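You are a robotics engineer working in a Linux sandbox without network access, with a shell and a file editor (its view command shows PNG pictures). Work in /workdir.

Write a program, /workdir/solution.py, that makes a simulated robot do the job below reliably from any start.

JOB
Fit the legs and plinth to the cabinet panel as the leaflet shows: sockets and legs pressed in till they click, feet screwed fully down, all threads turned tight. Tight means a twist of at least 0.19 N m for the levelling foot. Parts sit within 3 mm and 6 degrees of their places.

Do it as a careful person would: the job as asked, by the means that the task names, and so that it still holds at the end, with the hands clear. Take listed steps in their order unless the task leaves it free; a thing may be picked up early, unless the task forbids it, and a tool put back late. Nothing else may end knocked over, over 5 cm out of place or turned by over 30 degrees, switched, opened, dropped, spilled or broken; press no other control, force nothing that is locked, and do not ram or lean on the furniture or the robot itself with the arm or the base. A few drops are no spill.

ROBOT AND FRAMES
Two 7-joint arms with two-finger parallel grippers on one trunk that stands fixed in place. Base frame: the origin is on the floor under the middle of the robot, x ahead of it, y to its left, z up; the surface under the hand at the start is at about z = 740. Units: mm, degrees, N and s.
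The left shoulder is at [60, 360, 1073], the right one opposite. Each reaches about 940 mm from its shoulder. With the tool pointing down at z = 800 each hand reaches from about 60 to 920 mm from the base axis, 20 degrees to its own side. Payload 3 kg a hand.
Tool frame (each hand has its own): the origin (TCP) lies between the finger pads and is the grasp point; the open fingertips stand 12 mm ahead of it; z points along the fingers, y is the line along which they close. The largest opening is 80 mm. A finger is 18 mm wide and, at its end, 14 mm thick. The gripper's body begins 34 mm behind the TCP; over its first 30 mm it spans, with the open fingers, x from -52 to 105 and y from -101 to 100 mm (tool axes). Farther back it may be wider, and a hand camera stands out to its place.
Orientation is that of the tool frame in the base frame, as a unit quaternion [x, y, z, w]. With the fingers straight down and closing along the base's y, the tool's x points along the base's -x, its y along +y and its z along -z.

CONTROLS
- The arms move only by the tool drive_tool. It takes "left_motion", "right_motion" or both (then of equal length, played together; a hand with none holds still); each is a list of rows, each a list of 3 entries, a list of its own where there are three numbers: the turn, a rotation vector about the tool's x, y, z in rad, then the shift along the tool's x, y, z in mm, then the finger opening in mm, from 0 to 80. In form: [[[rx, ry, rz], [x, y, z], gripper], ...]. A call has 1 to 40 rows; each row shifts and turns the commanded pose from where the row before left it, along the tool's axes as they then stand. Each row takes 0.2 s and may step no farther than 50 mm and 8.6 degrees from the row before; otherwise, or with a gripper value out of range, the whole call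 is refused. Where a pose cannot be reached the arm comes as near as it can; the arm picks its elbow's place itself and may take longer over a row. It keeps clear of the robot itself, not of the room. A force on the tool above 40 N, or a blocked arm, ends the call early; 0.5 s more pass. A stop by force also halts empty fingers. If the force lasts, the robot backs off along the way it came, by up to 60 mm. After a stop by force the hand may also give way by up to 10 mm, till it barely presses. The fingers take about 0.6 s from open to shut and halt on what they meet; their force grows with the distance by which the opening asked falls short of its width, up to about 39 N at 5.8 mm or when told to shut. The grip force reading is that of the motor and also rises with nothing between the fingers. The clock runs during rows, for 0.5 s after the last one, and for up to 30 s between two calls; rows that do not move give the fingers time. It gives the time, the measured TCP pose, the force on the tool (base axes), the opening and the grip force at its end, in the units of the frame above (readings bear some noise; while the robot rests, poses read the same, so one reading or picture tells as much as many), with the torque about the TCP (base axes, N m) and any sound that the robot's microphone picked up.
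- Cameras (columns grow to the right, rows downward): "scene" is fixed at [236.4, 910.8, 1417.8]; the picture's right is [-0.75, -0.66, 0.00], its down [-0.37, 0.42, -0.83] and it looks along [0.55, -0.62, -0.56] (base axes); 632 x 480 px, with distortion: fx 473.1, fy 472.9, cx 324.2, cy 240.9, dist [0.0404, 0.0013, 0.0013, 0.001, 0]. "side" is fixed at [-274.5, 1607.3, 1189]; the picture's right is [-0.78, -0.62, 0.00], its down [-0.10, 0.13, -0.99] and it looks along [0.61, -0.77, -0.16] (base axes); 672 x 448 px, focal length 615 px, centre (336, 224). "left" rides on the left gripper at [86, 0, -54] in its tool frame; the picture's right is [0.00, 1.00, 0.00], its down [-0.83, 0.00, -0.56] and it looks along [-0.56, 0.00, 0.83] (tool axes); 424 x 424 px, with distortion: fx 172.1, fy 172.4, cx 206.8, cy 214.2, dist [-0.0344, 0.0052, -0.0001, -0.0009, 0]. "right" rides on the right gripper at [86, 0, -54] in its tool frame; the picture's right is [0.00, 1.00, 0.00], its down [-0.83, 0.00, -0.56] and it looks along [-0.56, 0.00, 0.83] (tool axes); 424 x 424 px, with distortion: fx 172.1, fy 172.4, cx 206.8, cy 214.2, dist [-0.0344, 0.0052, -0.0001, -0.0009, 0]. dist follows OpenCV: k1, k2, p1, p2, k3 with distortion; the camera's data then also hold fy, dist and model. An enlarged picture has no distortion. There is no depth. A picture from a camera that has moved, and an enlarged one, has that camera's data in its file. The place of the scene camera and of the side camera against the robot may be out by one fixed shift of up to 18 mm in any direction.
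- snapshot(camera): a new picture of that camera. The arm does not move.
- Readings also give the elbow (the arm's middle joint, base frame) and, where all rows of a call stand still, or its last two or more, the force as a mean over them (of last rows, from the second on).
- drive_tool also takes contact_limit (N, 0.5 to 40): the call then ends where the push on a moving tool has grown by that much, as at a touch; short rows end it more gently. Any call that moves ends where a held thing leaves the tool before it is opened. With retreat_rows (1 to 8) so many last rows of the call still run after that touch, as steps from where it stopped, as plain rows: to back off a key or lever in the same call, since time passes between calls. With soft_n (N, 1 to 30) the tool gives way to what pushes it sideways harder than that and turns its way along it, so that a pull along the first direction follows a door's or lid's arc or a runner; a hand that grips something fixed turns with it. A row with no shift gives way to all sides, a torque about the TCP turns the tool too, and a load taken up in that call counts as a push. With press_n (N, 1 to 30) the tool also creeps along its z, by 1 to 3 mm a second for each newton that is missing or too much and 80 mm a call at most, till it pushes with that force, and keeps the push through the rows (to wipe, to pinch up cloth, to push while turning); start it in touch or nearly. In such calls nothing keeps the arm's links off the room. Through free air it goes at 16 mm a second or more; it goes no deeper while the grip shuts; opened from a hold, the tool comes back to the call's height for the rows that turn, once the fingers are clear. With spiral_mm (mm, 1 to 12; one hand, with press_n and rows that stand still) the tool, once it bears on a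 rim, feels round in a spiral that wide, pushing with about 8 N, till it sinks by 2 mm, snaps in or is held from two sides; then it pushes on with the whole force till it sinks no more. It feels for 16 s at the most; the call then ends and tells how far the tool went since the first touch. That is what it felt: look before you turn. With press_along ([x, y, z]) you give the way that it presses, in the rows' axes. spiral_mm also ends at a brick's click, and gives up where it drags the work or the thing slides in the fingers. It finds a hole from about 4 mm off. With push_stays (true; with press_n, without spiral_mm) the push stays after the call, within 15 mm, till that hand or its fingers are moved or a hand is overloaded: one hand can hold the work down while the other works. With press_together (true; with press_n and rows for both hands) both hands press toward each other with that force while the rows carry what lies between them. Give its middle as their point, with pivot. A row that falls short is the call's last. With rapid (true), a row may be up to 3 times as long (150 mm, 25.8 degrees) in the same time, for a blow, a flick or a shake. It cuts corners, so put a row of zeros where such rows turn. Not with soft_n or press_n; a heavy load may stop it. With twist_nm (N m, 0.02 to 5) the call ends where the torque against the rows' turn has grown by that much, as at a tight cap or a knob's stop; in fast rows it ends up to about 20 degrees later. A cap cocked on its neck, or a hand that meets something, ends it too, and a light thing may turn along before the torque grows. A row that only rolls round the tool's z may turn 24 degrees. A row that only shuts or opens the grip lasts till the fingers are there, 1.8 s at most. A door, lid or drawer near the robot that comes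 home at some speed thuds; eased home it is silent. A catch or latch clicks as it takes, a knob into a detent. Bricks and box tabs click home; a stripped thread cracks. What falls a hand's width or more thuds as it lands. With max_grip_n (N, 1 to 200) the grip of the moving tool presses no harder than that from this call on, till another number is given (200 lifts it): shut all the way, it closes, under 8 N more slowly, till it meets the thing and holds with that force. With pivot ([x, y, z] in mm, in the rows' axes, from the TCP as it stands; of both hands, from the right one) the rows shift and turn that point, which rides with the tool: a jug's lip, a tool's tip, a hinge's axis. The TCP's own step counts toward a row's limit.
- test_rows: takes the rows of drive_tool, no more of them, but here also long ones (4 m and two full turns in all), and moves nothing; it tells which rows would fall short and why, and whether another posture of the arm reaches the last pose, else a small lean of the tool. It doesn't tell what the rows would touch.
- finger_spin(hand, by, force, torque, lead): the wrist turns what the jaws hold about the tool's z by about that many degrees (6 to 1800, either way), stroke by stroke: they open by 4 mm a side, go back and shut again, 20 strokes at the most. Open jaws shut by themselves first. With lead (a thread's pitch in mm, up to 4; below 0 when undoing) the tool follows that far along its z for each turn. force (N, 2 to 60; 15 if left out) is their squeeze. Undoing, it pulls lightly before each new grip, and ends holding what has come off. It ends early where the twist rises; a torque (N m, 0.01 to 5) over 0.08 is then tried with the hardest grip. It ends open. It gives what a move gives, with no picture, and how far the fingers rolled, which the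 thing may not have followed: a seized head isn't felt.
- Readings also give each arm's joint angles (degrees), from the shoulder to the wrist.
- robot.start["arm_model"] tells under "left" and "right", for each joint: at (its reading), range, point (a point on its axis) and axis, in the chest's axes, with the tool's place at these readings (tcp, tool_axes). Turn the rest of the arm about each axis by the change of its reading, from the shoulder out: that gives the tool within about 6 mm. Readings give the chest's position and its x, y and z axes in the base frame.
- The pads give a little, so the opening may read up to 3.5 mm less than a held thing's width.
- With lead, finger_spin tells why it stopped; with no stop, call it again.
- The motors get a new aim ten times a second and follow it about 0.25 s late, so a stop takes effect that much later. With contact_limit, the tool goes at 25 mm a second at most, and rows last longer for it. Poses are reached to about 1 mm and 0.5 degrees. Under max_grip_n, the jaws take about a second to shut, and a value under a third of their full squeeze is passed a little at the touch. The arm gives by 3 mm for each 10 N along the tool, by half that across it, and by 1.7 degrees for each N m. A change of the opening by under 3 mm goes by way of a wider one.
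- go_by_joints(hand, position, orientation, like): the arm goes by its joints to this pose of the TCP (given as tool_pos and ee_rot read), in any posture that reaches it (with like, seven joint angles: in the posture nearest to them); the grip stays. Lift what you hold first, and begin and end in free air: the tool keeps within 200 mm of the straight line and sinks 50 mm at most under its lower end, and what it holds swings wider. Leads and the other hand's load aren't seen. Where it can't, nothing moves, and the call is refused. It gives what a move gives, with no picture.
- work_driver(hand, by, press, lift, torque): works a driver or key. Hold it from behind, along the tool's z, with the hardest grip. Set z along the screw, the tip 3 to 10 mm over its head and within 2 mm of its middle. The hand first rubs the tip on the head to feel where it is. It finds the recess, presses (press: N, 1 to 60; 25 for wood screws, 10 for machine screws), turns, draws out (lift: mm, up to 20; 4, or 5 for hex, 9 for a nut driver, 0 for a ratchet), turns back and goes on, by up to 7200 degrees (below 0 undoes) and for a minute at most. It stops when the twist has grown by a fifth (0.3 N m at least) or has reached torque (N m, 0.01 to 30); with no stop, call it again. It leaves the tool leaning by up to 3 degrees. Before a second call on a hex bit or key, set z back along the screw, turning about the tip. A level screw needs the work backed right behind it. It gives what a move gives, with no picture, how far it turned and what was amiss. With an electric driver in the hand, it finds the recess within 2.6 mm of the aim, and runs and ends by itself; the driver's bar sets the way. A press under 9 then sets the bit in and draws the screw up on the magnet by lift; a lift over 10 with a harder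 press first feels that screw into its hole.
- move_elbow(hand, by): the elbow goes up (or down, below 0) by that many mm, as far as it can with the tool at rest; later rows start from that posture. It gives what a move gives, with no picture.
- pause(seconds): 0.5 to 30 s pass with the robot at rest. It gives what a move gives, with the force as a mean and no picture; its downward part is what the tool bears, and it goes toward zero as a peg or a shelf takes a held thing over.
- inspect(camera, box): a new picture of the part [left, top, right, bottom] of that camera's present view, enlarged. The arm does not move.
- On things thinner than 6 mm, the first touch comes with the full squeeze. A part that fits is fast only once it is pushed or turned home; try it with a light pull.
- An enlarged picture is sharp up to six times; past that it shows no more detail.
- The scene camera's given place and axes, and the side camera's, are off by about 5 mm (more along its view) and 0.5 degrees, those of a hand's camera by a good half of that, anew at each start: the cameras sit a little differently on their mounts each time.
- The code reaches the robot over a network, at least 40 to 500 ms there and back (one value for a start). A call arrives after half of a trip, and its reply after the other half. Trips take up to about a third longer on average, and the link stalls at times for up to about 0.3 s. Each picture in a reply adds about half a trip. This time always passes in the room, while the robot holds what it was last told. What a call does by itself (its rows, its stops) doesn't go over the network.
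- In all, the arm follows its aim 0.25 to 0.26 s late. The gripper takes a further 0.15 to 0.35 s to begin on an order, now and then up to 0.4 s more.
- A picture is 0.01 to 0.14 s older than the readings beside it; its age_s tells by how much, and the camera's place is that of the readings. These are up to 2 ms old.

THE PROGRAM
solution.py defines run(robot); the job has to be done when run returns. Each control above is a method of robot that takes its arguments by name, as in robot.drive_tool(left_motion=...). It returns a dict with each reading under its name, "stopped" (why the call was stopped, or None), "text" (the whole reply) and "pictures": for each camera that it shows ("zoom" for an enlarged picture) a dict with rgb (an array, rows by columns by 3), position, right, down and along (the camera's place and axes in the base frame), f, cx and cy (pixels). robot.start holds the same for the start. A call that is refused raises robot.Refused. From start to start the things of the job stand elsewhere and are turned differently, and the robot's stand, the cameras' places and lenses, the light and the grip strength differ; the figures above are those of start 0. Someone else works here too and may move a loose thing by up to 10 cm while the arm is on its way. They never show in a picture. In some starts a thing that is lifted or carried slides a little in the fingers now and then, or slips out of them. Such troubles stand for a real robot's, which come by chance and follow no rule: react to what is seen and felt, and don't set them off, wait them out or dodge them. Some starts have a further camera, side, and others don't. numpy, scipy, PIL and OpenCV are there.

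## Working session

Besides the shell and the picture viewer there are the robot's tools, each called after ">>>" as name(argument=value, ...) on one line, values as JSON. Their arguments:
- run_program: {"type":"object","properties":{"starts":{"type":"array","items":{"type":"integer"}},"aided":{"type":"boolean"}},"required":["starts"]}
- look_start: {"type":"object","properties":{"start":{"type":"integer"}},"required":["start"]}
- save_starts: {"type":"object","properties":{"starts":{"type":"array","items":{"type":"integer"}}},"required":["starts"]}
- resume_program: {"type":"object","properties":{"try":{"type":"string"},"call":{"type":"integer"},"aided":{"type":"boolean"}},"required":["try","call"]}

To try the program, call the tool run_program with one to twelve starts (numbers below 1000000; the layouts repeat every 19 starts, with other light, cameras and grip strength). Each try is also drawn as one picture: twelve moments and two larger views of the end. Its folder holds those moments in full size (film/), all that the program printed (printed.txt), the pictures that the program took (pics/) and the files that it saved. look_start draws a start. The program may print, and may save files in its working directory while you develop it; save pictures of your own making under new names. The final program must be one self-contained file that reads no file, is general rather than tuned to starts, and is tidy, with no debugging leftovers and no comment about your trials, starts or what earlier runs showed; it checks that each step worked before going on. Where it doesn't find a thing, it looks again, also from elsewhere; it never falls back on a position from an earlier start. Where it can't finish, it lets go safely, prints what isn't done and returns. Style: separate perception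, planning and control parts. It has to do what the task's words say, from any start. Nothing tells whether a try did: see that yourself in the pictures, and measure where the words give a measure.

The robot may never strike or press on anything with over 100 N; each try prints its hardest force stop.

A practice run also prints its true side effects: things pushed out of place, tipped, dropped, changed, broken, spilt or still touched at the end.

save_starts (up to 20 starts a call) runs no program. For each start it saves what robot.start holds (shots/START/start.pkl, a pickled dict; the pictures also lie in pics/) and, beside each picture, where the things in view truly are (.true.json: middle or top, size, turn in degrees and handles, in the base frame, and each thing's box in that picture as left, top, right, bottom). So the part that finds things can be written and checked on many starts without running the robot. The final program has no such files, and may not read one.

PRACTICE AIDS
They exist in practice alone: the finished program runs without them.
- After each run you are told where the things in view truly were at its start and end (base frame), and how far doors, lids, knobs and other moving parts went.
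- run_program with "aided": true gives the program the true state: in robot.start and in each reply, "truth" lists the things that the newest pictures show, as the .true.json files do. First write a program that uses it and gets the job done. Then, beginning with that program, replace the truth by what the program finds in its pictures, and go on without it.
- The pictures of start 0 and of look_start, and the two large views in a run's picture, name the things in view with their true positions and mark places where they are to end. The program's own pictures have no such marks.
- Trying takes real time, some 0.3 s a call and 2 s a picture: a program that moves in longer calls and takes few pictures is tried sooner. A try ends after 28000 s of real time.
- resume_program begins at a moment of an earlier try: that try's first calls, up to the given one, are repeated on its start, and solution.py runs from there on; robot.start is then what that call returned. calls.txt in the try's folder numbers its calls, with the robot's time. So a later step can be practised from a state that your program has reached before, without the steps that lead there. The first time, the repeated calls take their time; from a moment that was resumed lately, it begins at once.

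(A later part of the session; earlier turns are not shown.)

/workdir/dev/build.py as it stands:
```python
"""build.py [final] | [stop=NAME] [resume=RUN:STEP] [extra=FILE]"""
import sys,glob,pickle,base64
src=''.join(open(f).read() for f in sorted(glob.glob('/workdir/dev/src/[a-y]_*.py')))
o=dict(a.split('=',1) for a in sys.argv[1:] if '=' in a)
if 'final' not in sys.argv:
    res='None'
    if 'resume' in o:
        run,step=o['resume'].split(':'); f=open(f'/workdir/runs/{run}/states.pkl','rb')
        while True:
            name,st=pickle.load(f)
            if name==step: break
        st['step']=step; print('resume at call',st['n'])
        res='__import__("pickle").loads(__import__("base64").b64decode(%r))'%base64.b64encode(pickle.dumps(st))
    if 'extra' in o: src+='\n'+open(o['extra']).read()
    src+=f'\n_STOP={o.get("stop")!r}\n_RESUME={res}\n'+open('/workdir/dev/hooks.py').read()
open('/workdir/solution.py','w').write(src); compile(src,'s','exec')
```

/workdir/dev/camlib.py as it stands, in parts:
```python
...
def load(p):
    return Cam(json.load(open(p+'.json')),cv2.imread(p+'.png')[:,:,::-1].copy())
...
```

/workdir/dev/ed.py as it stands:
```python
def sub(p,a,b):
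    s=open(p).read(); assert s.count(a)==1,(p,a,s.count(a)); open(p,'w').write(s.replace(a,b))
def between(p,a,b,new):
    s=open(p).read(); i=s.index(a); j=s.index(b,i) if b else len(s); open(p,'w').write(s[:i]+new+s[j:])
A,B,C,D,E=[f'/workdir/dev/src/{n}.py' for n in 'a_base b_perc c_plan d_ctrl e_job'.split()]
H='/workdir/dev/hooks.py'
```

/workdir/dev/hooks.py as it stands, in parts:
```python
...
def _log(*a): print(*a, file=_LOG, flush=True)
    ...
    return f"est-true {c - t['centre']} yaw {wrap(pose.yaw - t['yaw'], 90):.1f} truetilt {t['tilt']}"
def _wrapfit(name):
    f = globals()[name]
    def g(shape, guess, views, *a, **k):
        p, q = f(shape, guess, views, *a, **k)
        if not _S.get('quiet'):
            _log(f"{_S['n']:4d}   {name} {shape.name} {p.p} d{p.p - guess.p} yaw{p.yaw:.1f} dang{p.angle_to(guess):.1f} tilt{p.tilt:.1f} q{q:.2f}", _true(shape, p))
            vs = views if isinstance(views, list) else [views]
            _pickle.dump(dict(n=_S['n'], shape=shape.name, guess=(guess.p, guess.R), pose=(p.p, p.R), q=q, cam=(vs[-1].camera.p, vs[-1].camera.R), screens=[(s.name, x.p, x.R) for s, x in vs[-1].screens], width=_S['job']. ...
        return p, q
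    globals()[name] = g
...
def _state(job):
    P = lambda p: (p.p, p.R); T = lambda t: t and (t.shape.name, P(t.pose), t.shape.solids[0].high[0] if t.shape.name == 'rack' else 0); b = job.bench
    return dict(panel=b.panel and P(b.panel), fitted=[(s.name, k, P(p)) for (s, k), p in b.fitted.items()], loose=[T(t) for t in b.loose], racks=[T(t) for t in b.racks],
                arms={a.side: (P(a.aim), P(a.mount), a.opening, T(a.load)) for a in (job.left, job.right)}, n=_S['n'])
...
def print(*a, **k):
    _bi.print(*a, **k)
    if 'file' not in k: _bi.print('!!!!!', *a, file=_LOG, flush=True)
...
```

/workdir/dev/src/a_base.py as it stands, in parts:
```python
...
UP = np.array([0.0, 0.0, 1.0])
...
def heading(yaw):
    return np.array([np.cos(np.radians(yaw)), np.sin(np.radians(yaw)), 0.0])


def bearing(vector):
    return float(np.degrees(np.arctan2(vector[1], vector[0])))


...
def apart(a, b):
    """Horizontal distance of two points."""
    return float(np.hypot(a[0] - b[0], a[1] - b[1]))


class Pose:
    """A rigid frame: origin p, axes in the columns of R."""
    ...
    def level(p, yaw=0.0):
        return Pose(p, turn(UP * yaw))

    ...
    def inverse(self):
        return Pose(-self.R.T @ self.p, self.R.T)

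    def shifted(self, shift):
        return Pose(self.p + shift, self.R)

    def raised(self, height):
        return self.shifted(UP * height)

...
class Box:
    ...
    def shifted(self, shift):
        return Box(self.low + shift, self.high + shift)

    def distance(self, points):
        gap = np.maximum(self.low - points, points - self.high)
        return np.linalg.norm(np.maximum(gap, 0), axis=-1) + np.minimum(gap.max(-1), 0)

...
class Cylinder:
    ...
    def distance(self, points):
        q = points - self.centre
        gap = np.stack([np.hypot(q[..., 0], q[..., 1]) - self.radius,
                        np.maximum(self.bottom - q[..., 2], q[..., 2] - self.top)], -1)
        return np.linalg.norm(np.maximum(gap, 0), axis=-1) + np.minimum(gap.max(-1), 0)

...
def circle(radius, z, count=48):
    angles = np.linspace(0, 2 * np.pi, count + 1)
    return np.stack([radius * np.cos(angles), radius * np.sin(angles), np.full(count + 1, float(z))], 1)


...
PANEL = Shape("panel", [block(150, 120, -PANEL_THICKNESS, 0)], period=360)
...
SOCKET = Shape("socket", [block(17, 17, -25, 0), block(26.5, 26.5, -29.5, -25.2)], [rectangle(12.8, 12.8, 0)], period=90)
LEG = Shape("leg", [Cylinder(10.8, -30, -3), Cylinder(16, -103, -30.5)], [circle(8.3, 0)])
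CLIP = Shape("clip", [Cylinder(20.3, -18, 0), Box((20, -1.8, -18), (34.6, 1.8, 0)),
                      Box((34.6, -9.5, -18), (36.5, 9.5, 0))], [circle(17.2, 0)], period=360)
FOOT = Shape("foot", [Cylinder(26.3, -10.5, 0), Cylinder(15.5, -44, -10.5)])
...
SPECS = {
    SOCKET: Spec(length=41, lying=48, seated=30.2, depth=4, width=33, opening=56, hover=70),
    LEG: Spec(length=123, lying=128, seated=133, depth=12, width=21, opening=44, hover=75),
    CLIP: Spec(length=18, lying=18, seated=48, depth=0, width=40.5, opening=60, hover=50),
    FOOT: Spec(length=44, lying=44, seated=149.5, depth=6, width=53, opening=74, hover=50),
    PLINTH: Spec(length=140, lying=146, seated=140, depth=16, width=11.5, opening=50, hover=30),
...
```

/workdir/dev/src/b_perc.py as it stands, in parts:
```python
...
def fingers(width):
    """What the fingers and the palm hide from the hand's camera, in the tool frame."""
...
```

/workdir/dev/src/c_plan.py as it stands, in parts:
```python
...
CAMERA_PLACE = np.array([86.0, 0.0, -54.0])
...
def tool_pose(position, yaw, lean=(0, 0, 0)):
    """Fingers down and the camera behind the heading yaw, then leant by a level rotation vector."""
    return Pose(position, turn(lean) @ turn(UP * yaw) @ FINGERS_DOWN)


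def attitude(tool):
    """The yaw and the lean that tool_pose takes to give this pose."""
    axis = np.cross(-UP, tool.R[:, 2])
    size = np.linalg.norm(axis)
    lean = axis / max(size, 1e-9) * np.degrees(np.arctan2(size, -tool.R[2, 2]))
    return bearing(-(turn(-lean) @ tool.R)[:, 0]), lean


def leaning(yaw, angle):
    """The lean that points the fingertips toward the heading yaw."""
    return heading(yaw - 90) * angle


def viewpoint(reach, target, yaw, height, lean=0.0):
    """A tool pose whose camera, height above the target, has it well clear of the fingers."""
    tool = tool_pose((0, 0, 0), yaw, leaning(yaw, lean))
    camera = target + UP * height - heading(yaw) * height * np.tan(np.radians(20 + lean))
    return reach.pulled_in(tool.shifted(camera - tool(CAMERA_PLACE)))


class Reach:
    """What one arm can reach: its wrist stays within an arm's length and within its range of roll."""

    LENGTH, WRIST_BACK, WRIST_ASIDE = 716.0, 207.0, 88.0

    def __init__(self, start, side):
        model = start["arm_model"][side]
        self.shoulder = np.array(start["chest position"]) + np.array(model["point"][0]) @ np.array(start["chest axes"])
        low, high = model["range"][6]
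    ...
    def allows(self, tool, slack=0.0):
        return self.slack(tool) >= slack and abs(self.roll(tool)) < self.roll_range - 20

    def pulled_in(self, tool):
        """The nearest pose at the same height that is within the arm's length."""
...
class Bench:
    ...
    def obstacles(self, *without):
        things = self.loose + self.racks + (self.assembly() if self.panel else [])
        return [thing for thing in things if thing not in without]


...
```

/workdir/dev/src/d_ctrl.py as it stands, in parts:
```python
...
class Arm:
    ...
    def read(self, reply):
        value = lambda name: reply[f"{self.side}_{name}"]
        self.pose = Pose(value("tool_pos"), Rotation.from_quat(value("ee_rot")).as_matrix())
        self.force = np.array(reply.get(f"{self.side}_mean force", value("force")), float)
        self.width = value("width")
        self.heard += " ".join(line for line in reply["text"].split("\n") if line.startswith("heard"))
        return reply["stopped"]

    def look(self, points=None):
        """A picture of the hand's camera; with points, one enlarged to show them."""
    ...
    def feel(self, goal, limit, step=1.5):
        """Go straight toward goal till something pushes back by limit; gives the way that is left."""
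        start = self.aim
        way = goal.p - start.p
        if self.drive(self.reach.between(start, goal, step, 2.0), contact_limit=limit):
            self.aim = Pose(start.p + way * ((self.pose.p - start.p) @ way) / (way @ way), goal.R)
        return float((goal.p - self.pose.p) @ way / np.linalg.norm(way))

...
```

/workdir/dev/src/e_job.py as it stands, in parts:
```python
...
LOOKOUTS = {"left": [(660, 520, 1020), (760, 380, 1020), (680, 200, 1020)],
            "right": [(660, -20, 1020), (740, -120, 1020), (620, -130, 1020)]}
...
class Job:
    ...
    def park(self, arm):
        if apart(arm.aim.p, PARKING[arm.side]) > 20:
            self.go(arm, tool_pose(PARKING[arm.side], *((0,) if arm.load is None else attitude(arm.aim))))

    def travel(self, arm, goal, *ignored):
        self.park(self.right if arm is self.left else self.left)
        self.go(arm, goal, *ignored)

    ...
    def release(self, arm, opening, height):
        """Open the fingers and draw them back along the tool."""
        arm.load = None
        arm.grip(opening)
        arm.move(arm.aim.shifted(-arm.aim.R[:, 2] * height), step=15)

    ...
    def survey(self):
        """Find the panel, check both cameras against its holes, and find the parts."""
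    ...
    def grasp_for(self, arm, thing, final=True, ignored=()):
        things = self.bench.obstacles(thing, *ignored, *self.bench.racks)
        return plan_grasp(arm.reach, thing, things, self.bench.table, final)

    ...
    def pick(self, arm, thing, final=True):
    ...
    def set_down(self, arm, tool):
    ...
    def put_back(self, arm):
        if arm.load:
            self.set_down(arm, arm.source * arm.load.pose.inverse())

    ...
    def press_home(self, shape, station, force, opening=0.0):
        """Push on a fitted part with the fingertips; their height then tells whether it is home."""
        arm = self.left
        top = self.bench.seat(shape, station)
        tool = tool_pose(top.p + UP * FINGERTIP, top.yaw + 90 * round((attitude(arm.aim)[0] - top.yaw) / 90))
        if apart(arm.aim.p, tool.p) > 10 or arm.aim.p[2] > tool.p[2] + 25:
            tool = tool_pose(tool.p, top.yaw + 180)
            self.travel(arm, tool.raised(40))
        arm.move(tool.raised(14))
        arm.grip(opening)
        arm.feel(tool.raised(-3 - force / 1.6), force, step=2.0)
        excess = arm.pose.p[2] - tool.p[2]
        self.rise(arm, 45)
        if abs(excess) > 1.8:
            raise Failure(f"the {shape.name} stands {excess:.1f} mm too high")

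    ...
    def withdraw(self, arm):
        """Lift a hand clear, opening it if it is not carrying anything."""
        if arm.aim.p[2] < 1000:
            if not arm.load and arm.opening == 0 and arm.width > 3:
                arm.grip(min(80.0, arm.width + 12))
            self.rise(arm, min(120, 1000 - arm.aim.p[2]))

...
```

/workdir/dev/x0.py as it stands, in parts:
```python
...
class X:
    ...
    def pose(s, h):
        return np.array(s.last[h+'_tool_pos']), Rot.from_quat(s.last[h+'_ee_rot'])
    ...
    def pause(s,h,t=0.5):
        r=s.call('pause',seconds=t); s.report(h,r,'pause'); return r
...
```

View /tmp/m.jpg

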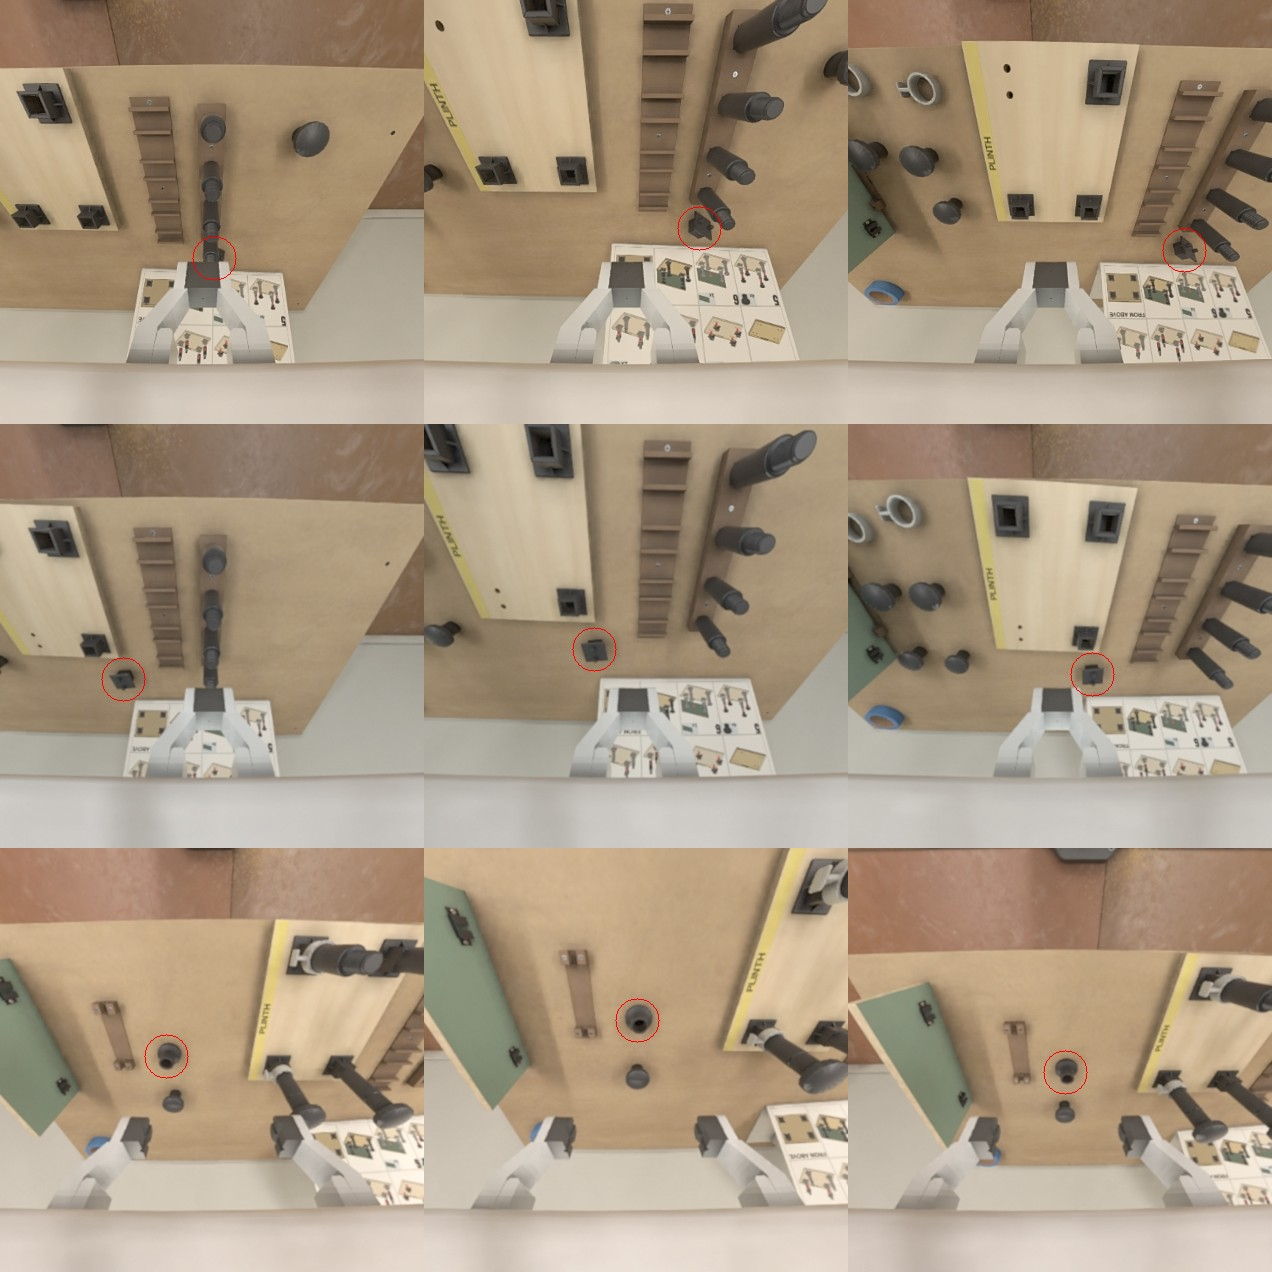

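```bash
cd /workdir; cat > /tmp/e.py <<'E'
exec(open('/workdir/dev/ed.py').read())
between(C,"def viewpoint(","class Reach:",'''def viewpoint(reach, target, yaw, height, lean=0.0):
    """A tool pose whose camera, height above the target, has it well clear of the fingers."""
    camera = target + UP * height - heading(yaw) * height * np.tan(np.radians(20 + lean))
    for _ in range(3):
        yaw, lean = bearing(target - camera), np.degrees(np.arctan2(apart(target, camera), height)) - 20
        tool = tool_pose((0, 0, 0), yaw, leaning(yaw, lean))
        tool = reach.pulled_in(tool.shifted(camera - tool(CAMERA_PLACE)))
        camera = tool(CAMERA_PLACE)
    return tool


''')
sub(E,"arm.feel(tool.raised(-3 - force / 1.6), force, step=2.0)","arm.feel(tool.raised(-3 - force / 1.6), force, step=1.2)")
E
python /tmp/e.py
cat > dev/x_drop.py <<'E'
import pickle as _pk
def _raw(v): return dict(rgb=v.rgb.astype(np.uint8), cam=(v.camera.p, v.camera.R), focal=v.focal, centre=v.centre, dist=v.dist)
def run(robot):
    job = Job(robot); job.survey(); arm, bench = job.left, job.bench
    rng = np.random.default_rng(int(abs(bench.panel.p[0] * 1000 + arm.mount.p[0] * 1e5)))
    out = []
    def alltruth():
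        return robot.snapshot(camera='scene')['truth']
    taken = []
    for shape, how in ((SOCKET, 'drop'), (LEG, 'stand'), (SOCKET, 'stand'), (LEG, 'drop'), (FOOT, 'drop'), (CLIP, 'drop'), (SOCKET, 'drop'), (LEG, 'drop'), (FOOT, 'drop')):
        try:
            ready = [t for t in bench.loose if t.shape is shape and job.grasp_for(arm, t)]
            if not ready: continue
            job.pick(arm, ready[0])
            for _ in range(2000):
                spot = np.array([rng.uniform(610, 840), rng.uniform(-100, 790), 750])
                room = min([t.distance(spot[None])[0] for t in bench.obstacles() if how == 'stand' or t.shape is not PANEL] + [apart(spot, p) - 60 for p in taken])
                if room > (75 if how == 'stand' else 25) and arm.reach.allows(tool_pose(spot + UP * 100, 0), 10): break
            else: job.put_back(arm); continue
            yaw = rng.uniform(-60, 60) + attitude(arm.aim)[0] * 0
            if how == 'stand':
                job.set_down(arm, Pose.level((*spot[:2], bench.table + SPECS[shape].length), yaw) * arm.load.pose.inverse()); bench.loose.pop()
            else:
                tool = tool_pose((*spot[:2], bench.table + SPECS[shape].length + rng.uniform(35, 70)), yaw, leaning(rng.uniform(0, 360), rng.uniform(5, 25)))
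                job.travel(arm, tool); job.release(arm, 80, 40)
            arm.opening = 80.0
            job.park(arm); robot.pause(seconds=2)
            name = {'leg': 'tube'}.get(shape.name, shape.name)
            known = bench.obstacles()
            T = [t for t in robot.snapshot(camera='left')['truth'] + alltruth() if name in t['name'] and all(apart(t['centre'], k.pose.p) > 14 for k in known if k.shape is shape) and all(apart(t['centre'], p) > 5 for p in taken)]
            if not T: _log('lost', shape.name); continue
            t = min(T, key=lambda t: apart(t['centre'], spot)); c = np.array(t['centre'])
            if c[2] < 700: _log('fell off'); continue
            taken.append(c)
            target = c + np.r_[rng.normal(0, 6, 2), 0]; target[2] = bench.table + 20
            outward = bearing(target - arm.reach.shoulder); views = []
            for off in (-80, 0, 80):
                job.travel(arm, viewpoint(arm.reach, target, outward + off, 250, 14))
                r = 95 if shape is LEG else 60
                v = arm.look(target + np.vstack([circle(r, -20, 8), circle(r * .7, 35, 8), [[0, 0, 115 if shape is LEG else 0]]]))
                views.append(dict(_raw(v), tool=(arm.pose.p, arm.pose.R), width=arm.width))
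            t2 = [x for x in alltruth() if name in x['name'] and apart(x['centre'], c) < 40]
            t = min(t2, key=lambda x: apart(x['centre'], c)) if t2 else t
            _log('SAMPLE', shape.name, how, spot.round(), t['centre'], t['yaw'], t['tilt'])
            out.append(dict(shape=shape.name, how=how, truth=t, target=target, views=views, state=_state(job), others=list(taken[:-1])))
        except Failure as e:
            _log('trouble', e); job.withdraw(arm)
    tour = []
    for a in (job.left, job.right):
        a.opening = 80.0
        for place in LOOKOUTS[a.side]:
            job.travel(a, tool_pose(place, 0)); tour.append(dict(_raw(a.look()), tool=(a.pose.p, a.pose.R), width=a.width))
    _pk.dump(dict(samples=out, tour=tour, state=_state(job), truth=alltruth()), open('samples.pkl', 'wb'))
E
sed -i 's/^def _wrapfit(name):/def _wrapfit(name):/; s/width=_S\[.job.\].left.width)/width=_S["job"].left.width if _S["job"] else 80)/' dev/hooks.py; python dev/build.py extra=dev/x_drop.py
```

```text
(no output)
```

>>> run_program(starts=[0,2,3,5,8,13,16,18], aided=true)

```text
start 0: the program ran to its end; ended at 444 s after 217 calls; force stops 0; side effects: none; picture: runs/020_start0/film.png
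truly, at the start (base frame, mm): cabinet bottom panel middle [765.0, 187.0, 749.0], turned -80.0 degrees; plinth clip middle [579.0, -23.0, 749.0], turned -91.0 degrees; plinth clip middle [586.0, -149.0, 749.0], turned -93.0 degrees; cabinet plinth middle [732.0, -207.0, 816.0], turned -90.0 degrees; leg socket middle [611.0, 430.0, 767.0], turned -90.0 degrees; leg tube middle [613.0, 530.0, 806.0], turned -90.0 degrees; levelling foot middle [697.0, -37.0, 762.0], turned -77.0 degrees; leg socket middle [695.0, 430.0, 767.0], turned -90.0 degrees; leg tube middle [689.0, 530.0, 806.0], turned -90.0 degrees; levelling foot middle [711.0, -141.0, 762.0], turned -85.0 degrees; leg socket middle [779.0, 430.0, 767.0], turned -90.0 degrees; leg tube middle [765.0, 530.0, 806.0], turned -90.0 degrees; levelling foot middle [842.0, -39.0, 762.0], turned -101.0 degrees; leg socket middle [863.0, 430.0, 767.0], turned -90.0 degrees; leg tube middle [841.0, 530.0, 806.0], turned -90.0 degrees; levelling foot middle [821.0, -125.0, 762.0], turned -77.0 degrees
truly, at the end (base frame, mm): cabinet bottom panel middle [765.0, 187.0, 749.0], turned -80.0 degrees; plinth clip middle [640.0, 53.0, 749.0], turned 96.0 degrees; plinth clip middle [586.0, -149.0, 749.0], turned -93.0 degrees; cabinet plinth middle [732.0, -207.0, 816.0], turned -90.0 degrees; leg socket middle [662.0, 211.0, 778.0], turned -151.0 degrees; leg tube middle [613.0, 530.0, 806.0], turned -90.0 degrees; levelling foot middle [741.0, 377.0, 762.0], turned -54.0 degrees; leg socket middle [814.0, 595.0, 760.0], turned 118.0 degrees; leg tube middle [681.0, 649.0, 756.0], turned -90.0 degrees; levelling foot middle [711.0, -141.0, 762.0], turned -85.0 degrees; leg socket middle [779.0, 431.0, 767.0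], turned -91.0 degrees; leg tube middle [854.0, 381.0, 756.0], turned -87.0 degrees; levelling foot middle [842.0, -39.0, 762.0], turned -101.0 degrees; leg socket middle [866.0, 438.0, 767.0], turned -89.0 degrees; leg tube middle [649.0, 765.0, 802.0], turned -63.0 degrees; levelling foot middle [821.0, -125.0, 762.0], turned -77.0 degrees

start 2: the program ran to its end; ended at 396 s after 185 calls; force stops 1, the hardest at 40 N; side effects: none; picture: runs/020_start2/film.png
truly, at the start (base frame, mm): cabinet bottom panel middle [737.0, 215.0, 749.0], turned -97.0 degrees; plinth clip middle [587.0, -17.0, 749.0], turned -76.0 degrees; plinth clip middle [589.0, -142.0, 749.0], turned -101.0 degrees; cabinet plinth middle [732.0, -207.0, 816.0], turned -90.0 degrees; leg socket middle [611.0, 430.0, 767.0], turned -90.0 degrees; leg tube middle [613.0, 530.0, 806.0], turned -90.0 degrees; levelling foot middle [711.0, -35.0, 762.0], turned -125.0 degrees; leg socket middle [695.0, 430.0, 767.0], turned -90.0 degrees; leg tube middle [689.0, 530.0, 806.0], turned -90.0 degrees; levelling foot middle [700.0, -127.0, 762.0], turned -82.0 degrees; leg socket middle [779.0, 430.0, 767.0], turned -90.0 degrees; leg tube middle [765.0, 530.0, 806.0], turned -90.0 degrees; levelling foot middle [791.0, -39.0, 762.0], turned -89.0 degrees; leg socket middle [863.0, 430.0, 767.0], turned -90.0 degrees; leg tube middle [841.0, 530.0, 806.0], turned -90.0 degrees; levelling foot middle [872.0, -106.0, 762.0], turned -117.0 degrees
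truly, at the end (base frame, mm): cabinet bottom panel middle [737.0, 215.0, 749.0], turned -97.0 degrees; plinth clip middle [585.0, -19.0, 749.0], turned -75.0 degrees; plinth clip middle [589.0, -142.0, 749.0], turned -101.0 degrees; cabinet plinth middle [732.0, -207.0, 816.0], turned -90.0 degrees; leg socket middle [774.0, 314.0, 778.0], turned -138.0 degrees; leg tube middle [613.0, 530.0, 806.0], turned -90.0 degrees; levelling foot middle [653.0, -56.0, 762.0], turned -125.0 degrees; leg socket middle [746.0, 656.0, 761.0], turned 138.0 degrees; leg tube middle [572.0, 59.0, 756.0], turned -141.0 degrees; levelling foot middle [700.0, -127.0, 762.0], turned -82.0 degrees; leg socket middle [647.0, -54.0, 804.0], turned 163.0 degrees; leg tube middle [830.0, 316.0, 774.0], turned 165.0 degrees; levelling foot middle [791.0, -39.0, 762.0], turned -89.0 degrees; leg socket middle [863.0, 430.0, 767.0], turned -90.0 degrees; leg tube middle [621.0, 758.0, 801.0], turned -119.0 degrees; levelling foot middle [872.0, -106.0, 762.0], turned -117.0 degrees

start 3: the program ran to its end; ended at 396 s after 204 calls; force stops 0; side effects: none; picture: runs/020_start3/film.png
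truly, at the start (base frame, mm): cabinet bottom panel middle [760.0, 213.0, 749.0], turned -96.0 degrees; plinth clip middle [606.0, -37.0, 749.0], turned -70.0 degrees; plinth clip middle [620.0, -128.0, 749.0], turned -82.0 degrees; cabinet plinth middle [732.0, -207.0, 816.0], turned -90.0 degrees; leg socket middle [611.0, 430.0, 767.0], turned -90.0 degrees; leg tube middle [613.0, 530.0, 806.0], turned -90.0 degrees; levelling foot middle [694.0, -13.0, 762.0], turned -105.0 degrees; leg socket middle [695.0, 430.0, 767.0], turned -90.0 degrees; leg tube middle [689.0, 530.0, 806.0], turned -90.0 degrees; levelling foot middle [714.0, -95.0, 762.0], turned -85.0 degrees; leg socket middle [779.0, 430.0, 767.0], turned -90.0 degrees; leg tube middle [765.0, 530.0, 806.0], turned -90.0 degrees; levelling foot middle [779.0, -7.0, 762.0], turned -112.0 degrees; leg socket middle [863.0, 430.0, 767.0], turned -90.0 degrees; leg tube middle [841.0, 530.0, 806.0], turned -90.0 degrees; levelling foot middle [866.0, -140.0, 762.0], turned -73.0 degrees
truly, at the end (base frame, mm): cabinet bottom panel middle [760.0, 213.0, 749.0], turned -96.0 degrees; plinth clip middle [605.0, 306.0, 749.0], turned -69.0 degrees; plinth clip middle [620.0, -128.0, 749.0], turned -82.0 degrees; cabinet plinth middle [732.0, -207.0, 816.0], turned -90.0 degrees; leg socket middle [749.0, 656.0, 761.0], turned -148.0 degrees; leg tube middle [613.0, 530.0, 806.0], turned -90.0 degrees; levelling foot middle [694.0, -13.0, 762.0], turned -105.0 degrees; leg socket middle [670.0, 136.0, 778.0], turned -154.0 degrees; leg tube middle [805.0, 273.0, 774.0], turned -20.0 degrees; levelling foot middle [655.0, 612.0, 762.0], turned 46.0 degrees; leg socket middle [682.0, 243.0, 778.0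], turned -177.0 degrees; leg tube middle [716.0, 190.0, 774.0], turned -115.0 degrees; levelling foot middle [779.0, -7.0, 762.0], turned -112.0 degrees; leg socket middle [863.0, 430.0, 767.0], turned -90.0 degrees; leg tube middle [644.0, 784.0, 802.0], turned -44.0 degrees; levelling foot middle [866.0, -140.0, 762.0], turned -73.0 degrees
 "solution.py", line 1027, in move
    raise Blocked(f"the {self.side} arm did not get through")
<run_path>.Blocked: the left arm did not get through

start 5: the program ran to its end; ended at 416 s after 215 calls; force stops 0; side effects: none; picture: runs/020_start5/film.png
truly, at the start (base frame, mm): cabinet bottom panel middle [800.0, 189.0, 749.0], turned -96.0 degrees; plinth clip middle [585.0, -5.0, 749.0], turned -107.0 degrees; plinth clip middle [595.0, -138.0, 749.0], turned -62.0 degrees; cabinet plinth middle [732.0, -207.0, 816.0], turned -90.0 degrees; leg socket middle [611.0, 430.0, 767.0], turned -90.0 degrees; leg tube middle [613.0, 530.0, 806.0], turned -90.0 degrees; levelling foot middle [603.0, 105.0, 762.0], turned -70.0 degrees; leg socket middle [695.0, 430.0, 767.0], turned -90.0 degrees; leg tube middle [689.0, 530.0, 806.0], turned -90.0 degrees; levelling foot middle [720.0, -124.0, 762.0], turned -94.0 degrees; leg socket middle [779.0, 430.0, 767.0], turned -90.0 degrees; leg tube middle [765.0, 530.0, 806.0], turned -90.0 degrees; levelling foot middle [716.0, -26.0, 762.0], turned -95.0 degrees; leg socket middle [863.0, 430.0, 767.0], turned -90.0 degrees; leg tube middle [841.0, 530.0, 806.0], turned -90.0 degrees; levelling foot middle [904.0, -130.0, 762.0], turned -56.0 degrees
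truly, at the end (base frame, mm): cabinet bottom panel middle [800.0, 189.0, 749.0], turned -96.0 degrees; plinth clip middle [652.0, 226.0, 758.0], turned 64.0 degrees; plinth clip middle [595.0, -138.0, 749.0], turned -62.0 degrees; cabinet plinth middle [732.0, -207.0, 816.0], turned -90.0 degrees; leg socket middle [611.0, 431.0, 767.0], turned -90.0 degrees; leg tube middle [613.0, 530.0, 806.0], turned -90.0 degrees; levelling foot middle [598.0, 114.0, 762.0], turned -93.0 degrees; leg socket middle [666.0, 342.0, 760.0], turned 119.0 degrees; leg tube middle [688.0, 696.0, 802.0], turned -84.0 degrees; levelling foot middle [720.0, -124.0, 762.0], turned -94.0 degrees; leg socket middle [779.0, 431.0, 767.0], turned -90.0 degrees; leg tube middle [659.0, 31.0, 756.0], turned 61.0 degrees; levelling foot middle [679.0, 90.0, 780.0], turned -129.0 degrees; leg socket middle [863.0, 430.0, 767.0], turned -90.0 degrees; leg tube middle [735.0, 208.0, 774.0], turned -2.0 degrees; levelling foot middle [904.0, -130.0, 762.0], turned -56.0 degrees

start 8: the program ran to its end; ended at 427 s after 192 calls; force stops 0; side effects: unit foot0 on the floor; unit leg1 is still touched; picture: runs/020_start8/film.png
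truly, at the start (base frame, mm): cabinet bottom panel middle [810.0, 202.0, 749.0], turned -82.0 degrees; plinth clip middle [589.0, -8.0, 749.0], turned -90.0 degrees; plinth clip middle [575.0, -117.0, 749.0], turned -88.0 degrees; cabinet plinth middle [732.0, -207.0, 816.0], turned -90.0 degrees; leg socket middle [611.0, 430.0, 767.0], turned -90.0 degrees; leg tube middle [613.0, 530.0, 806.0], turned -90.0 degrees; levelling foot middle [611.0, 74.0, 762.0], turned -111.0 degrees; leg socket middle [695.0, 430.0, 767.0], turned -90.0 degrees; leg tube middle [689.0, 530.0, 806.0], turned -90.0 degrees; levelling foot middle [681.0, -134.0, 762.0], turned -103.0 degrees; leg socket middle [779.0, 430.0, 767.0], turned -90.0 degrees; leg tube middle [765.0, 530.0, 806.0], turned -90.0 degrees; levelling foot middle [800.0, -23.0, 762.0], turned -75.0 degrees; leg socket middle [863.0, 430.0, 767.0], turned -90.0 degrees; leg tube middle [841.0, 530.0, 806.0], turned -90.0 degrees; levelling foot middle [693.0, -38.0, 762.0], turned -87.0 degrees
truly, at the end (base frame, mm): cabinet bottom panel middle [810.0, 202.0, 749.0], turned -82.0 degrees; plinth clip middle [589.0, -8.0, 749.0], turned -90.0 degrees; plinth clip middle [752.0, 180.0, 767.0], turned 33.0 degrees; cabinet plinth middle [732.0, -207.0, 816.0], turned -90.0 degrees; leg socket middle [759.0, 13.0, 763.0], turned 169.0 degrees; leg tube middle [613.0, 530.0, 806.0], turned -90.0 degrees; levelling foot middle [405.0, 43.0, 22.0], turned -121.0 degrees; leg socket middle [674.0, 751.0, 761.0], turned 173.0 degrees; leg tube middle [657.0, -53.0, 903.0], turned -64.0 degrees; levelling foot middle [681.0, -134.0, 762.0], turned -103.0 degrees; leg socket middle [779.0, 430.0, 767.0], turned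 -90.0 degrees; leg tube middle [658.0, 297.0, 770.0], turned 103.0 degrees; levelling foot middle [801.0, -23.0, 762.0], turned -74.0 degrees; leg socket middle [825.0, 329.0, 779.0], turned -137.0 degrees; leg tube middle [780.0, 655.0, 802.0], turned -63.0 degrees; levelling foot middle [693.0, -38.0, 762.0], turned -87.0 degrees
 "solution.py", line 1027, in move
    raise Blocked(f"the {self.side} arm did not get through")
<run_path>.Blocked: the left arm did not get through

start 13: the program ran to its end; ended at 262 s after 127 calls; force stops 0; side effects: none; picture: runs/020_start13/film.png
truly, at the start (base frame, mm): cabinet bottom panel middle [762.0, 216.0, 749.0], turned -85.0 degrees; plinth clip middle [605.0, -16.0, 749.0], turned -84.0 degrees; plinth clip middle [599.0, -135.0, 749.0], turned -78.0 degrees; cabinet plinth middle [732.0, -207.0, 816.0], turned -90.0 degrees; leg socket middle [611.0, 430.0, 767.0], turned -90.0 degrees; leg tube middle [613.0, 530.0, 806.0], turned -90.0 degrees; levelling foot middle [710.0, -21.0, 762.0], turned -101.0 degrees; leg socket middle [695.0, 430.0, 767.0], turned -90.0 degrees; leg tube middle [689.0, 530.0, 806.0], turned -90.0 degrees; levelling foot middle [700.0, -132.0, 762.0], turned -111.0 degrees; leg socket middle [779.0, 430.0, 767.0], turned -90.0 degrees; leg tube middle [765.0, 530.0, 806.0], turned -90.0 degrees; levelling foot middle [869.0, 2.0, 762.0], turned -112.0 degrees; leg socket middle [863.0, 430.0, 767.0], turned -90.0 degrees; leg tube middle [841.0, 530.0, 806.0], turned -90.0 degrees; levelling foot middle [803.0, -144.0, 762.0], turned -116.0 degrees
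truly, at the end (base frame, mm): cabinet bottom panel middle [762.0, 216.0, 749.0], turned -85.0 degrees; plinth clip middle [605.0, -16.0, 749.0], turned -84.0 degrees; plinth clip middle [599.0, -135.0, 749.0], turned -78.0 degrees; cabinet plinth middle [732.0, -207.0, 816.0], turned -90.0 degrees; leg socket middle [679.0, -46.0, 767.0], turned 41.0 degrees; leg tube middle [613.0, 530.0, 806.0], turned -90.0 degrees; levelling foot middle [716.0, -14.0, 762.0], turned -105.0 degrees; leg socket middle [786.0, 655.0, 760.0], turned 166.0 degrees; leg tube middle [689.0, 530.0, 806.0], turned -90.0 degrees; levelling foot middle [700.0, -132.0, 762.0], turned -111.0 degrees; leg socket middle [779.0, 430.0, 767.0], turned -90.0 degrees; leg tube middle [717.0, 648.0, 756.0], turned -120.0 degrees; levelling foot middle [869.0, 2.0, 762.0], turned -112.0 degrees; leg socket middle [863.0, 430.0, 767.0], turned -90.0 degrees; leg tube middle [655.0, 779.0, 801.0], turned -82.0 degrees; levelling foot middle [803.0, -144.0, 762.0], turned -116.0 degrees
 "solution.py", line 1027, in move
    raise Blocked(f"the {self.side} arm did not get through")
<run_path>.Blocked: the left arm did not get through

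start 16: the program ran to its end; ended at 400 s after 178 calls; force stops 0; side effects: unit socket3 is still touched; picture: runs/020_start16/film.png
truly, at the start (base frame, mm): cabinet bottom panel middle [741.0, 190.0, 749.0], turned -98.0 degrees; plinth clip middle [578.0, -42.0, 749.0], turned -87.0 degrees; plinth clip middle [599.0, -135.0, 749.0], turned -77.0 degrees; cabinet plinth middle [732.0, -207.0, 816.0], turned -90.0 degrees; leg socket middle [611.0, 430.0, 767.0], turned -90.0 degrees; leg tube middle [613.0, 530.0, 806.0], turned -90.0 degrees; levelling foot middle [706.0, -34.0, 762.0], turned -66.0 degrees; leg socket middle [695.0, 430.0, 767.0], turned -90.0 degrees; leg tube middle [689.0, 530.0, 806.0], turned -90.0 degrees; levelling foot middle [706.0, -124.0, 762.0], turned -72.0 degrees; leg socket middle [779.0, 430.0, 767.0], turned -90.0 degrees; leg tube middle [765.0, 530.0, 806.0], turned -90.0 degrees; levelling foot middle [871.0, -28.0, 762.0], turned -118.0 degrees; leg socket middle [863.0, 430.0, 767.0], turned -90.0 degrees; leg tube middle [841.0, 530.0, 806.0], turned -90.0 degrees; levelling foot middle [862.0, -135.0, 762.0], turned -96.0 degrees
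truly, at the end (base frame, mm): cabinet bottom panel middle [683.0, 167.0, 749.0], turned -97.0 degrees; plinth clip middle [755.0, 284.0, 767.0], turned 0.0 degrees; plinth clip middle [599.0, -135.0, 749.0], turned -77.0 degrees; cabinet plinth middle [732.0, -207.0, 816.0], turned -90.0 degrees; leg socket middle [611.0, 704.0, 761.0], turned 128.0 degrees; leg tube middle [613.0, 530.0, 806.0], turned -90.0 degrees; levelling foot middle [839.0, 317.0, 762.0], turned 89.0 degrees; leg socket middle [856.0, 42.0, 760.0], turned -100.0 degrees; leg tube middle [801.0, 350.0, 762.0], turned -34.0 degrees; levelling foot middle [706.0, -124.0, 762.0], turned -72.0 degrees; leg socket middle [779.0, 430.0, 767.0], turned -90.0 degrees; leg tube middle [765.0, 530.0, 806.0], turned -90.0 degrees; levelling foot middle [871.0, -28.0, 762.0], turned -118.0 degrees; leg socket middle [693.0, 23.0, 906.0], turned -135.0 degrees; leg tube middle [758.0, 703.0, 802.0], turned -86.0 degrees; levelling foot middle [862.0, -135.0, 762.0], turned -96.0 degrees
 "solution.py", line 1027, in move
    raise Blocked(f"the {self.side} arm did not get through")
<run_path>.Blocked: the left arm did not get through

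start 18: the program ran to its end; ended at 470 s after 217 calls; force stops 0; side effects: unit foot0 on the floor; picture: runs/020_start18/film.png
truly, at the start (base frame, mm): cabinet bottom panel middle [748.0, 188.0, 749.0], turned -81.0 degrees; plinth clip middle [619.0, -47.0, 749.0], turned -96.0 degrees; plinth clip middle [579.0, -147.0, 749.0], turned -98.0 degrees; cabinet plinth middle [732.0, -207.0, 816.0], turned -90.0 degrees; leg socket middle [611.0, 430.0, 767.0], turned -90.0 degrees; leg tube middle [613.0, 530.0, 806.0], turned -90.0 degrees; levelling foot middle [708.0, -34.0, 762.0], turned -72.0 degrees; leg socket middle [695.0, 430.0, 767.0], turned -90.0 degrees; leg tube middle [689.0, 530.0, 806.0], turned -90.0 degrees; levelling foot middle [690.0, -122.0, 762.0], turned -99.0 degrees; leg socket middle [779.0, 430.0, 767.0], turned -90.0 degrees; leg tube middle [765.0, 530.0, 806.0], turned -90.0 degrees; levelling foot middle [823.0, -27.0, 762.0], turned -86.0 degrees; leg socket middle [863.0, 430.0, 767.0], turned -90.0 degrees; leg tube middle [841.0, 530.0, 806.0], turned -90.0 degrees; levelling foot middle [789.0, -122.0, 762.0], turned -66.0 degrees
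truly, at the end (base frame, mm): cabinet bottom panel middle [748.0, 188.0, 749.0], turned -81.0 degrees; plinth clip middle [631.0, 220.0, 767.0], turned -74.0 degrees; plinth clip middle [579.0, -147.0, 749.0], turned -98.0 degrees; cabinet plinth middle [732.0, -207.0, 816.0], turned -90.0 degrees; leg socket middle [828.0, 602.0, 763.0], turned -59.0 degrees; leg tube middle [613.0, 530.0, 806.0], turned -90.0 degrees; levelling foot middle [450.0, -298.0, 22.0], turned -1.0 degrees; leg socket middle [751.0, 729.0, 761.0], turned 130.0 degrees; leg tube middle [807.0, 204.0, 774.0], turned 103.0 degrees; levelling foot middle [690.0, -122.0, 762.0], turned -99.0 degrees; leg socket middle [663.0, -6.0, 763.0], turned -39.0 degrees; leg tube middle [688.0, 142.0, 774.0], turned 133.0 degrees; levelling foot middle [823.0, -27.0, 762.0], turned -86.0 degrees; leg socket middle [863.0, 430.0, 767.0], turned -90.0 degrees; leg tube middle [622.0, 668.0, 802.0], turned -30.0 degrees; levelling foot middle [789.0, -122.0, 762.0], turned -66.0 degrees
```

```bash
cd /workdir; for s in 0 2 3 5 8 13 16 18; do echo "# $s: $(grep -hE 'SAMPLE|trouble|lost|fell' runs/020_start$s/log.txt | sed 's/SAMPLE //; s/\.0//g' | tr -s ' ' | paste -sd';')"; done | cut -c1-900; for s in 3 8 13 16; do grep -B3 -m1 -E "Traceback" runs/020_start$s/log.txt | cut -c1-260; done
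```

```text
# 0: socket drop [721. 588. 750.] [814, 595, 760] 118 180;leg stand [649. 764. 750.] [649, 765, 802] -63 0;leg drop [780. 334. 750.] [854, 381, 756] -87 90;foot drop [761. 357. 750.] [741, 377, 762] -54 0;clip drop [666. 37. 750.] [640, 53, 749] 96 0;socket drop [650. 206. 750.] [662, 211, 778] -151 25;leg drop [721. 635. 750.] [681, 649, 756] -90 90
# 2: trouble the left arm did not get through;leg stand [621. 758. 750.] [621, 758, 801] -119 0;socket stand [746. 657. 750.] [746, 656, 761] 138 0;leg drop [630. 11. 750.] [578, 61, 756] -142 90;trouble the foot is not where it was expected;trouble the fingers met something above the clip;socket drop [644. -57. 750.] [647, -54, 804] 163 25;leg drop [811. 239. 750.] [830, 316, 774] 165 90;trouble the foot is not where it was expected
# 3: socket drop [673. 136. 750.] [677, 130, 778] -175 25;leg stand [645. 786. 750.] [644, 784, 802] -44 0;socket stand [750. 655. 750.] [749, 656, 761] -148 0;leg drop [833. 322. 750.] [805, 273, 774] -20 90;foot drop [642. 622. 750.] [655, 612, 762] 46 72;clip drop [634. 321. 750.] [605, 306, 749] -69 0;socket drop [694. 243. 750.] [682, 243, 778] -176 25;trouble the left arm did not get through; _log('trouble', e); job.withdraw(arm)
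# 5: socket drop [691. 335. 750.] [666, 342, 760] 119 25;leg stand [687. 695. 750.] [688, 696, 802] -84 0;leg drop [728. 283. 750.] [751, 279, 820] -33 0;foot drop [679. 88. 750.] [679, 86, 780] -119 0;clip drop [669. 178. 750.] [652, 226, 758] 64 90;trouble the left arm did not get through;leg drop [674. -29. 750.] [659, 31, 756] 61 90;trouble the foot is not where it was expected
# 8: socket drop [761. 43. 750.] [759, 13, 763] 169 112;leg stand [780. 655. 750.] [780, 655, 802] -63 0;socket stand [674. 752. 750.] [674, 751, 761] 173 0;leg drop [637. 252. 750.] [658, 297, 770] 103 75;fell off;clip drop [740. 176. 750.] [752, 180, 767] 33 0;socket drop [813. 319. 750.] [825, 329, 779] -137 0;trouble the left arm did not get through; _log('trouble', e); job.withdraw(arm)
# 13: socket drop [ 644. -100. 750.] [679, -46, 767] 41 94;leg stand [654. 780. 750.] [655, 779, 801] -82 0;socket stand [781. 652. 750.] [780, 652, 761] 121 0;leg drop [645. 612. 750.] [717, 648, 756] -120 90;trouble the left arm did not get through; _log('trouble', e); job.withdraw(arm)
# 16: socket drop [789. 125. 750.] [856, 42, 760] -100 180;leg stand [759. 704. 750.] [758, 703, 802] -86 0;socket stand [612. 704. 750.] [611, 704, 761] 128 0;leg drop [698. 153. 750.] [698, 162, 819] -115 0;foot drop [803. 351. 750.] [839, 317, 762] 89 72;clip drop [755. 284. 750.] [755, 284, 767] 0 0;trouble the left arm did not get through; _log('trouble', e); job.withdraw(arm)
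# 18: socket drop [695. 659. 750.] [828, 602, 763] -59 112;leg stand [623. 669. 750.] [622, 668, 802] -30 0;socket stand [752. 729. 750.] [751, 729, 761] 130 0;leg drop [720. 240. 750.] [798, 241, 774] -77 90;fell off;clip drop [636. 229. 750.] [631, 220, 767] -74 0;trouble the left arm did not get through;leg drop [673. 89. 750.] [688, 142, 774] 133 90
 203 l n18 [ 430.  560. 1080.] y-0 l0.0 e[ 348.  -431.2  -95.3] a19.2 F[0.1 0.7 0.1] w79.8 
trouble the left arm did not get through
 204 l n3 [ 778.   128.8 1000. ] y-18 l6.2 e[ 0.3  1.8 -8. ] a0.5 F[-0.2  0.4 -0.6] w79.8 
Traceback (most recent call last):
trouble the left arm did not get through
 192 l n8 [ 643.9  -56.2 1000. ] y26 l13.1 e[  3.1   2.8 -49.1] a0.5 F[-0.5  0.3 -0.7] w21.2 
Traceback (most recent call last):
trouble the left arm did not get through
 127 l n3 [ 711.6   30.1 1000. ] y-19 l1.2 e[ -0.5   1.9 -15.4] a0.6 F[-0.2  0.4 -0.5] w74.0 
Traceback (most recent call last):
trouble the left arm did not get through
 178 l n9 [694.7  22.  940.3] y45 l5.3 e[  0.2   1.9 -17.4] a0.0 F[ 0.4 -0.2 -0.8] w33.2 
Traceback (most recent call last):
```

```bash
cd /workdir; tail -22 runs/020_start13/log.txt | grep -E '^ *[0-9]+ [lr] n' | cut -c1-140; cat > solution.py <<'E'
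def run(robot):
    s = robot.start
    print(s['text'][:1500])
    print(s['arm_model']['left']['range'], s['arm_model']['right']['range'])
    import pickle; pickle.dump({k:v for k,v in s.items() if k!='pictures'}, open('start.pkl','wb'))
    print(robot.test_rows(left_motion=[[[0,0,0],[0,-50,146],74]])['text'][:800])
E
```

```text
(no output)
```

>>> resume_program(try="runs/020_start13", call=126)

```text
start 13: the program ran to its end; ended at 260 s after 1 calls; force stops 0; side effects: none; picture: runs/021_start13/film.png
truly, at the start (base frame, mm): cabinet bottom panel middle [762.0, 216.0, 749.0], turned -85.0 degrees; plinth clip middle [605.0, -16.0, 749.0], turned -84.0 degrees; plinth clip middle [599.0, -135.0, 749.0], turned -78.0 degrees; cabinet plinth middle [732.0, -207.0, 816.0], turned -90.0 degrees; leg socket middle [611.0, 430.0, 767.0], turned -90.0 degrees; leg tube middle [613.0, 530.0, 806.0], turned -90.0 degrees; levelling foot middle [710.0, -21.0, 762.0], turned -101.0 degrees; leg socket middle [695.0, 430.0, 767.0], turned -90.0 degrees; leg tube middle [689.0, 530.0, 806.0], turned -90.0 degrees; levelling foot middle [700.0, -132.0, 762.0], turned -111.0 degrees; leg socket middle [779.0, 430.0, 767.0], turned -90.0 degrees; leg tube middle [765.0, 530.0, 806.0], turned -90.0 degrees; levelling foot middle [869.0, 2.0, 762.0], turned -112.0 degrees; leg socket middle [863.0, 430.0, 767.0], turned -90.0 degrees; leg tube middle [841.0, 530.0, 806.0], turned -90.0 degrees; levelling foot middle [803.0, -144.0, 762.0], turned -116.0 degrees
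truly, at the end (base frame, mm): cabinet bottom panel middle [762.0, 216.0, 749.0], turned -85.0 degrees; plinth clip middle [605.0, -16.0, 749.0], turned -84.0 degrees; plinth clip middle [599.0, -135.0, 749.0], turned -78.0 degrees; cabinet plinth middle [732.0, -207.0, 816.0], turned -90.0 degrees; leg socket middle [678.0, -54.0, 763.0], turned 50.0 degrees; leg tube middle [613.0, 530.0, 806.0], turned -90.0 degrees; levelling foot middle [714.0, -15.0, 762.0], turned -105.0 degrees; leg socket middle [781.0, 652.0, 761.0], turned 123.0 degrees; leg tube middle [689.0, 530.0, 806.0], turned -91.0 degrees; levelling foot middle [700.0, -132.0, 762.0], turned -111.0 degrees; leg socket middle [779.0, 430.0, 767.0], turned -90.0 degrees; leg tube middle [710.0, 635.0, 756.0], turned 67.0 degrees; levelling foot middle [869.0, 2.0, 762.0], turned -112.0 degrees; leg socket middle [863.0, 430.0, 767.0], turned -90.0 degrees; leg tube middle [654.0, 779.0, 801.0], turned -82.0 degrees; levelling foot middle [803.0, -144.0, 762.0], turned -116.0 degrees
clock: 260.2
left_tool_pos: [708.6, -21.8, 829.6]
left_ee_rot: [0.264, 0.965, -0.001, 0.0]
left_force: [0.1, -0.9, 0.4]
left_moment: [0.01, -0.02, -0.01]
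left_width: 73.7
left_grasp_force: 0.1
left_joint angles: [59.8, 65.6, -47.1, 69.1, 47.8, 64.4, -20.2]
left_elbow: [268.8, 122.3, 1151.6]
right_tool_pos: [416.0, -520.7, 1079.6]
right_ee_rot: [-0.003, 1.0, -0.001, 0.001]
right_force: [-0.5, 0.7, 0.3]
right_moment: [0.02, -0.01, 0.04]
right_width: 80.1
right_grasp_force: 0.1
right_joint angles: [-8.2, -29.1, -14.7, 145.5, -8.0, 62.9, -17.8]
right_elbow: [-22.9, -369.6, 1389.1]
left joints allow a turn about the tool's z of: [220.0, -140.0]
chest position: [0.1, 0.1, 1072.9]
chest axes: [[1.0, 0.0, 0.0], [0.0, 1.0, 0.0], [0.0, 0.0, 1.0]]
[[-164.0, 164.0], [-99.0, 99.0], [-164.0, 164.0], [6.0, 174.0], [-164.0, 164.0], [-33.0, 179.0], [-209.0, 119.0]] [[-164.0, 164.0], [-99.0, 99.0], [-164.0, 164.0], [6.0, 174.0], [-164.0, 164.0], [-33.0, 179.0], [-209.0, 119.0]]
every row is in reach
```

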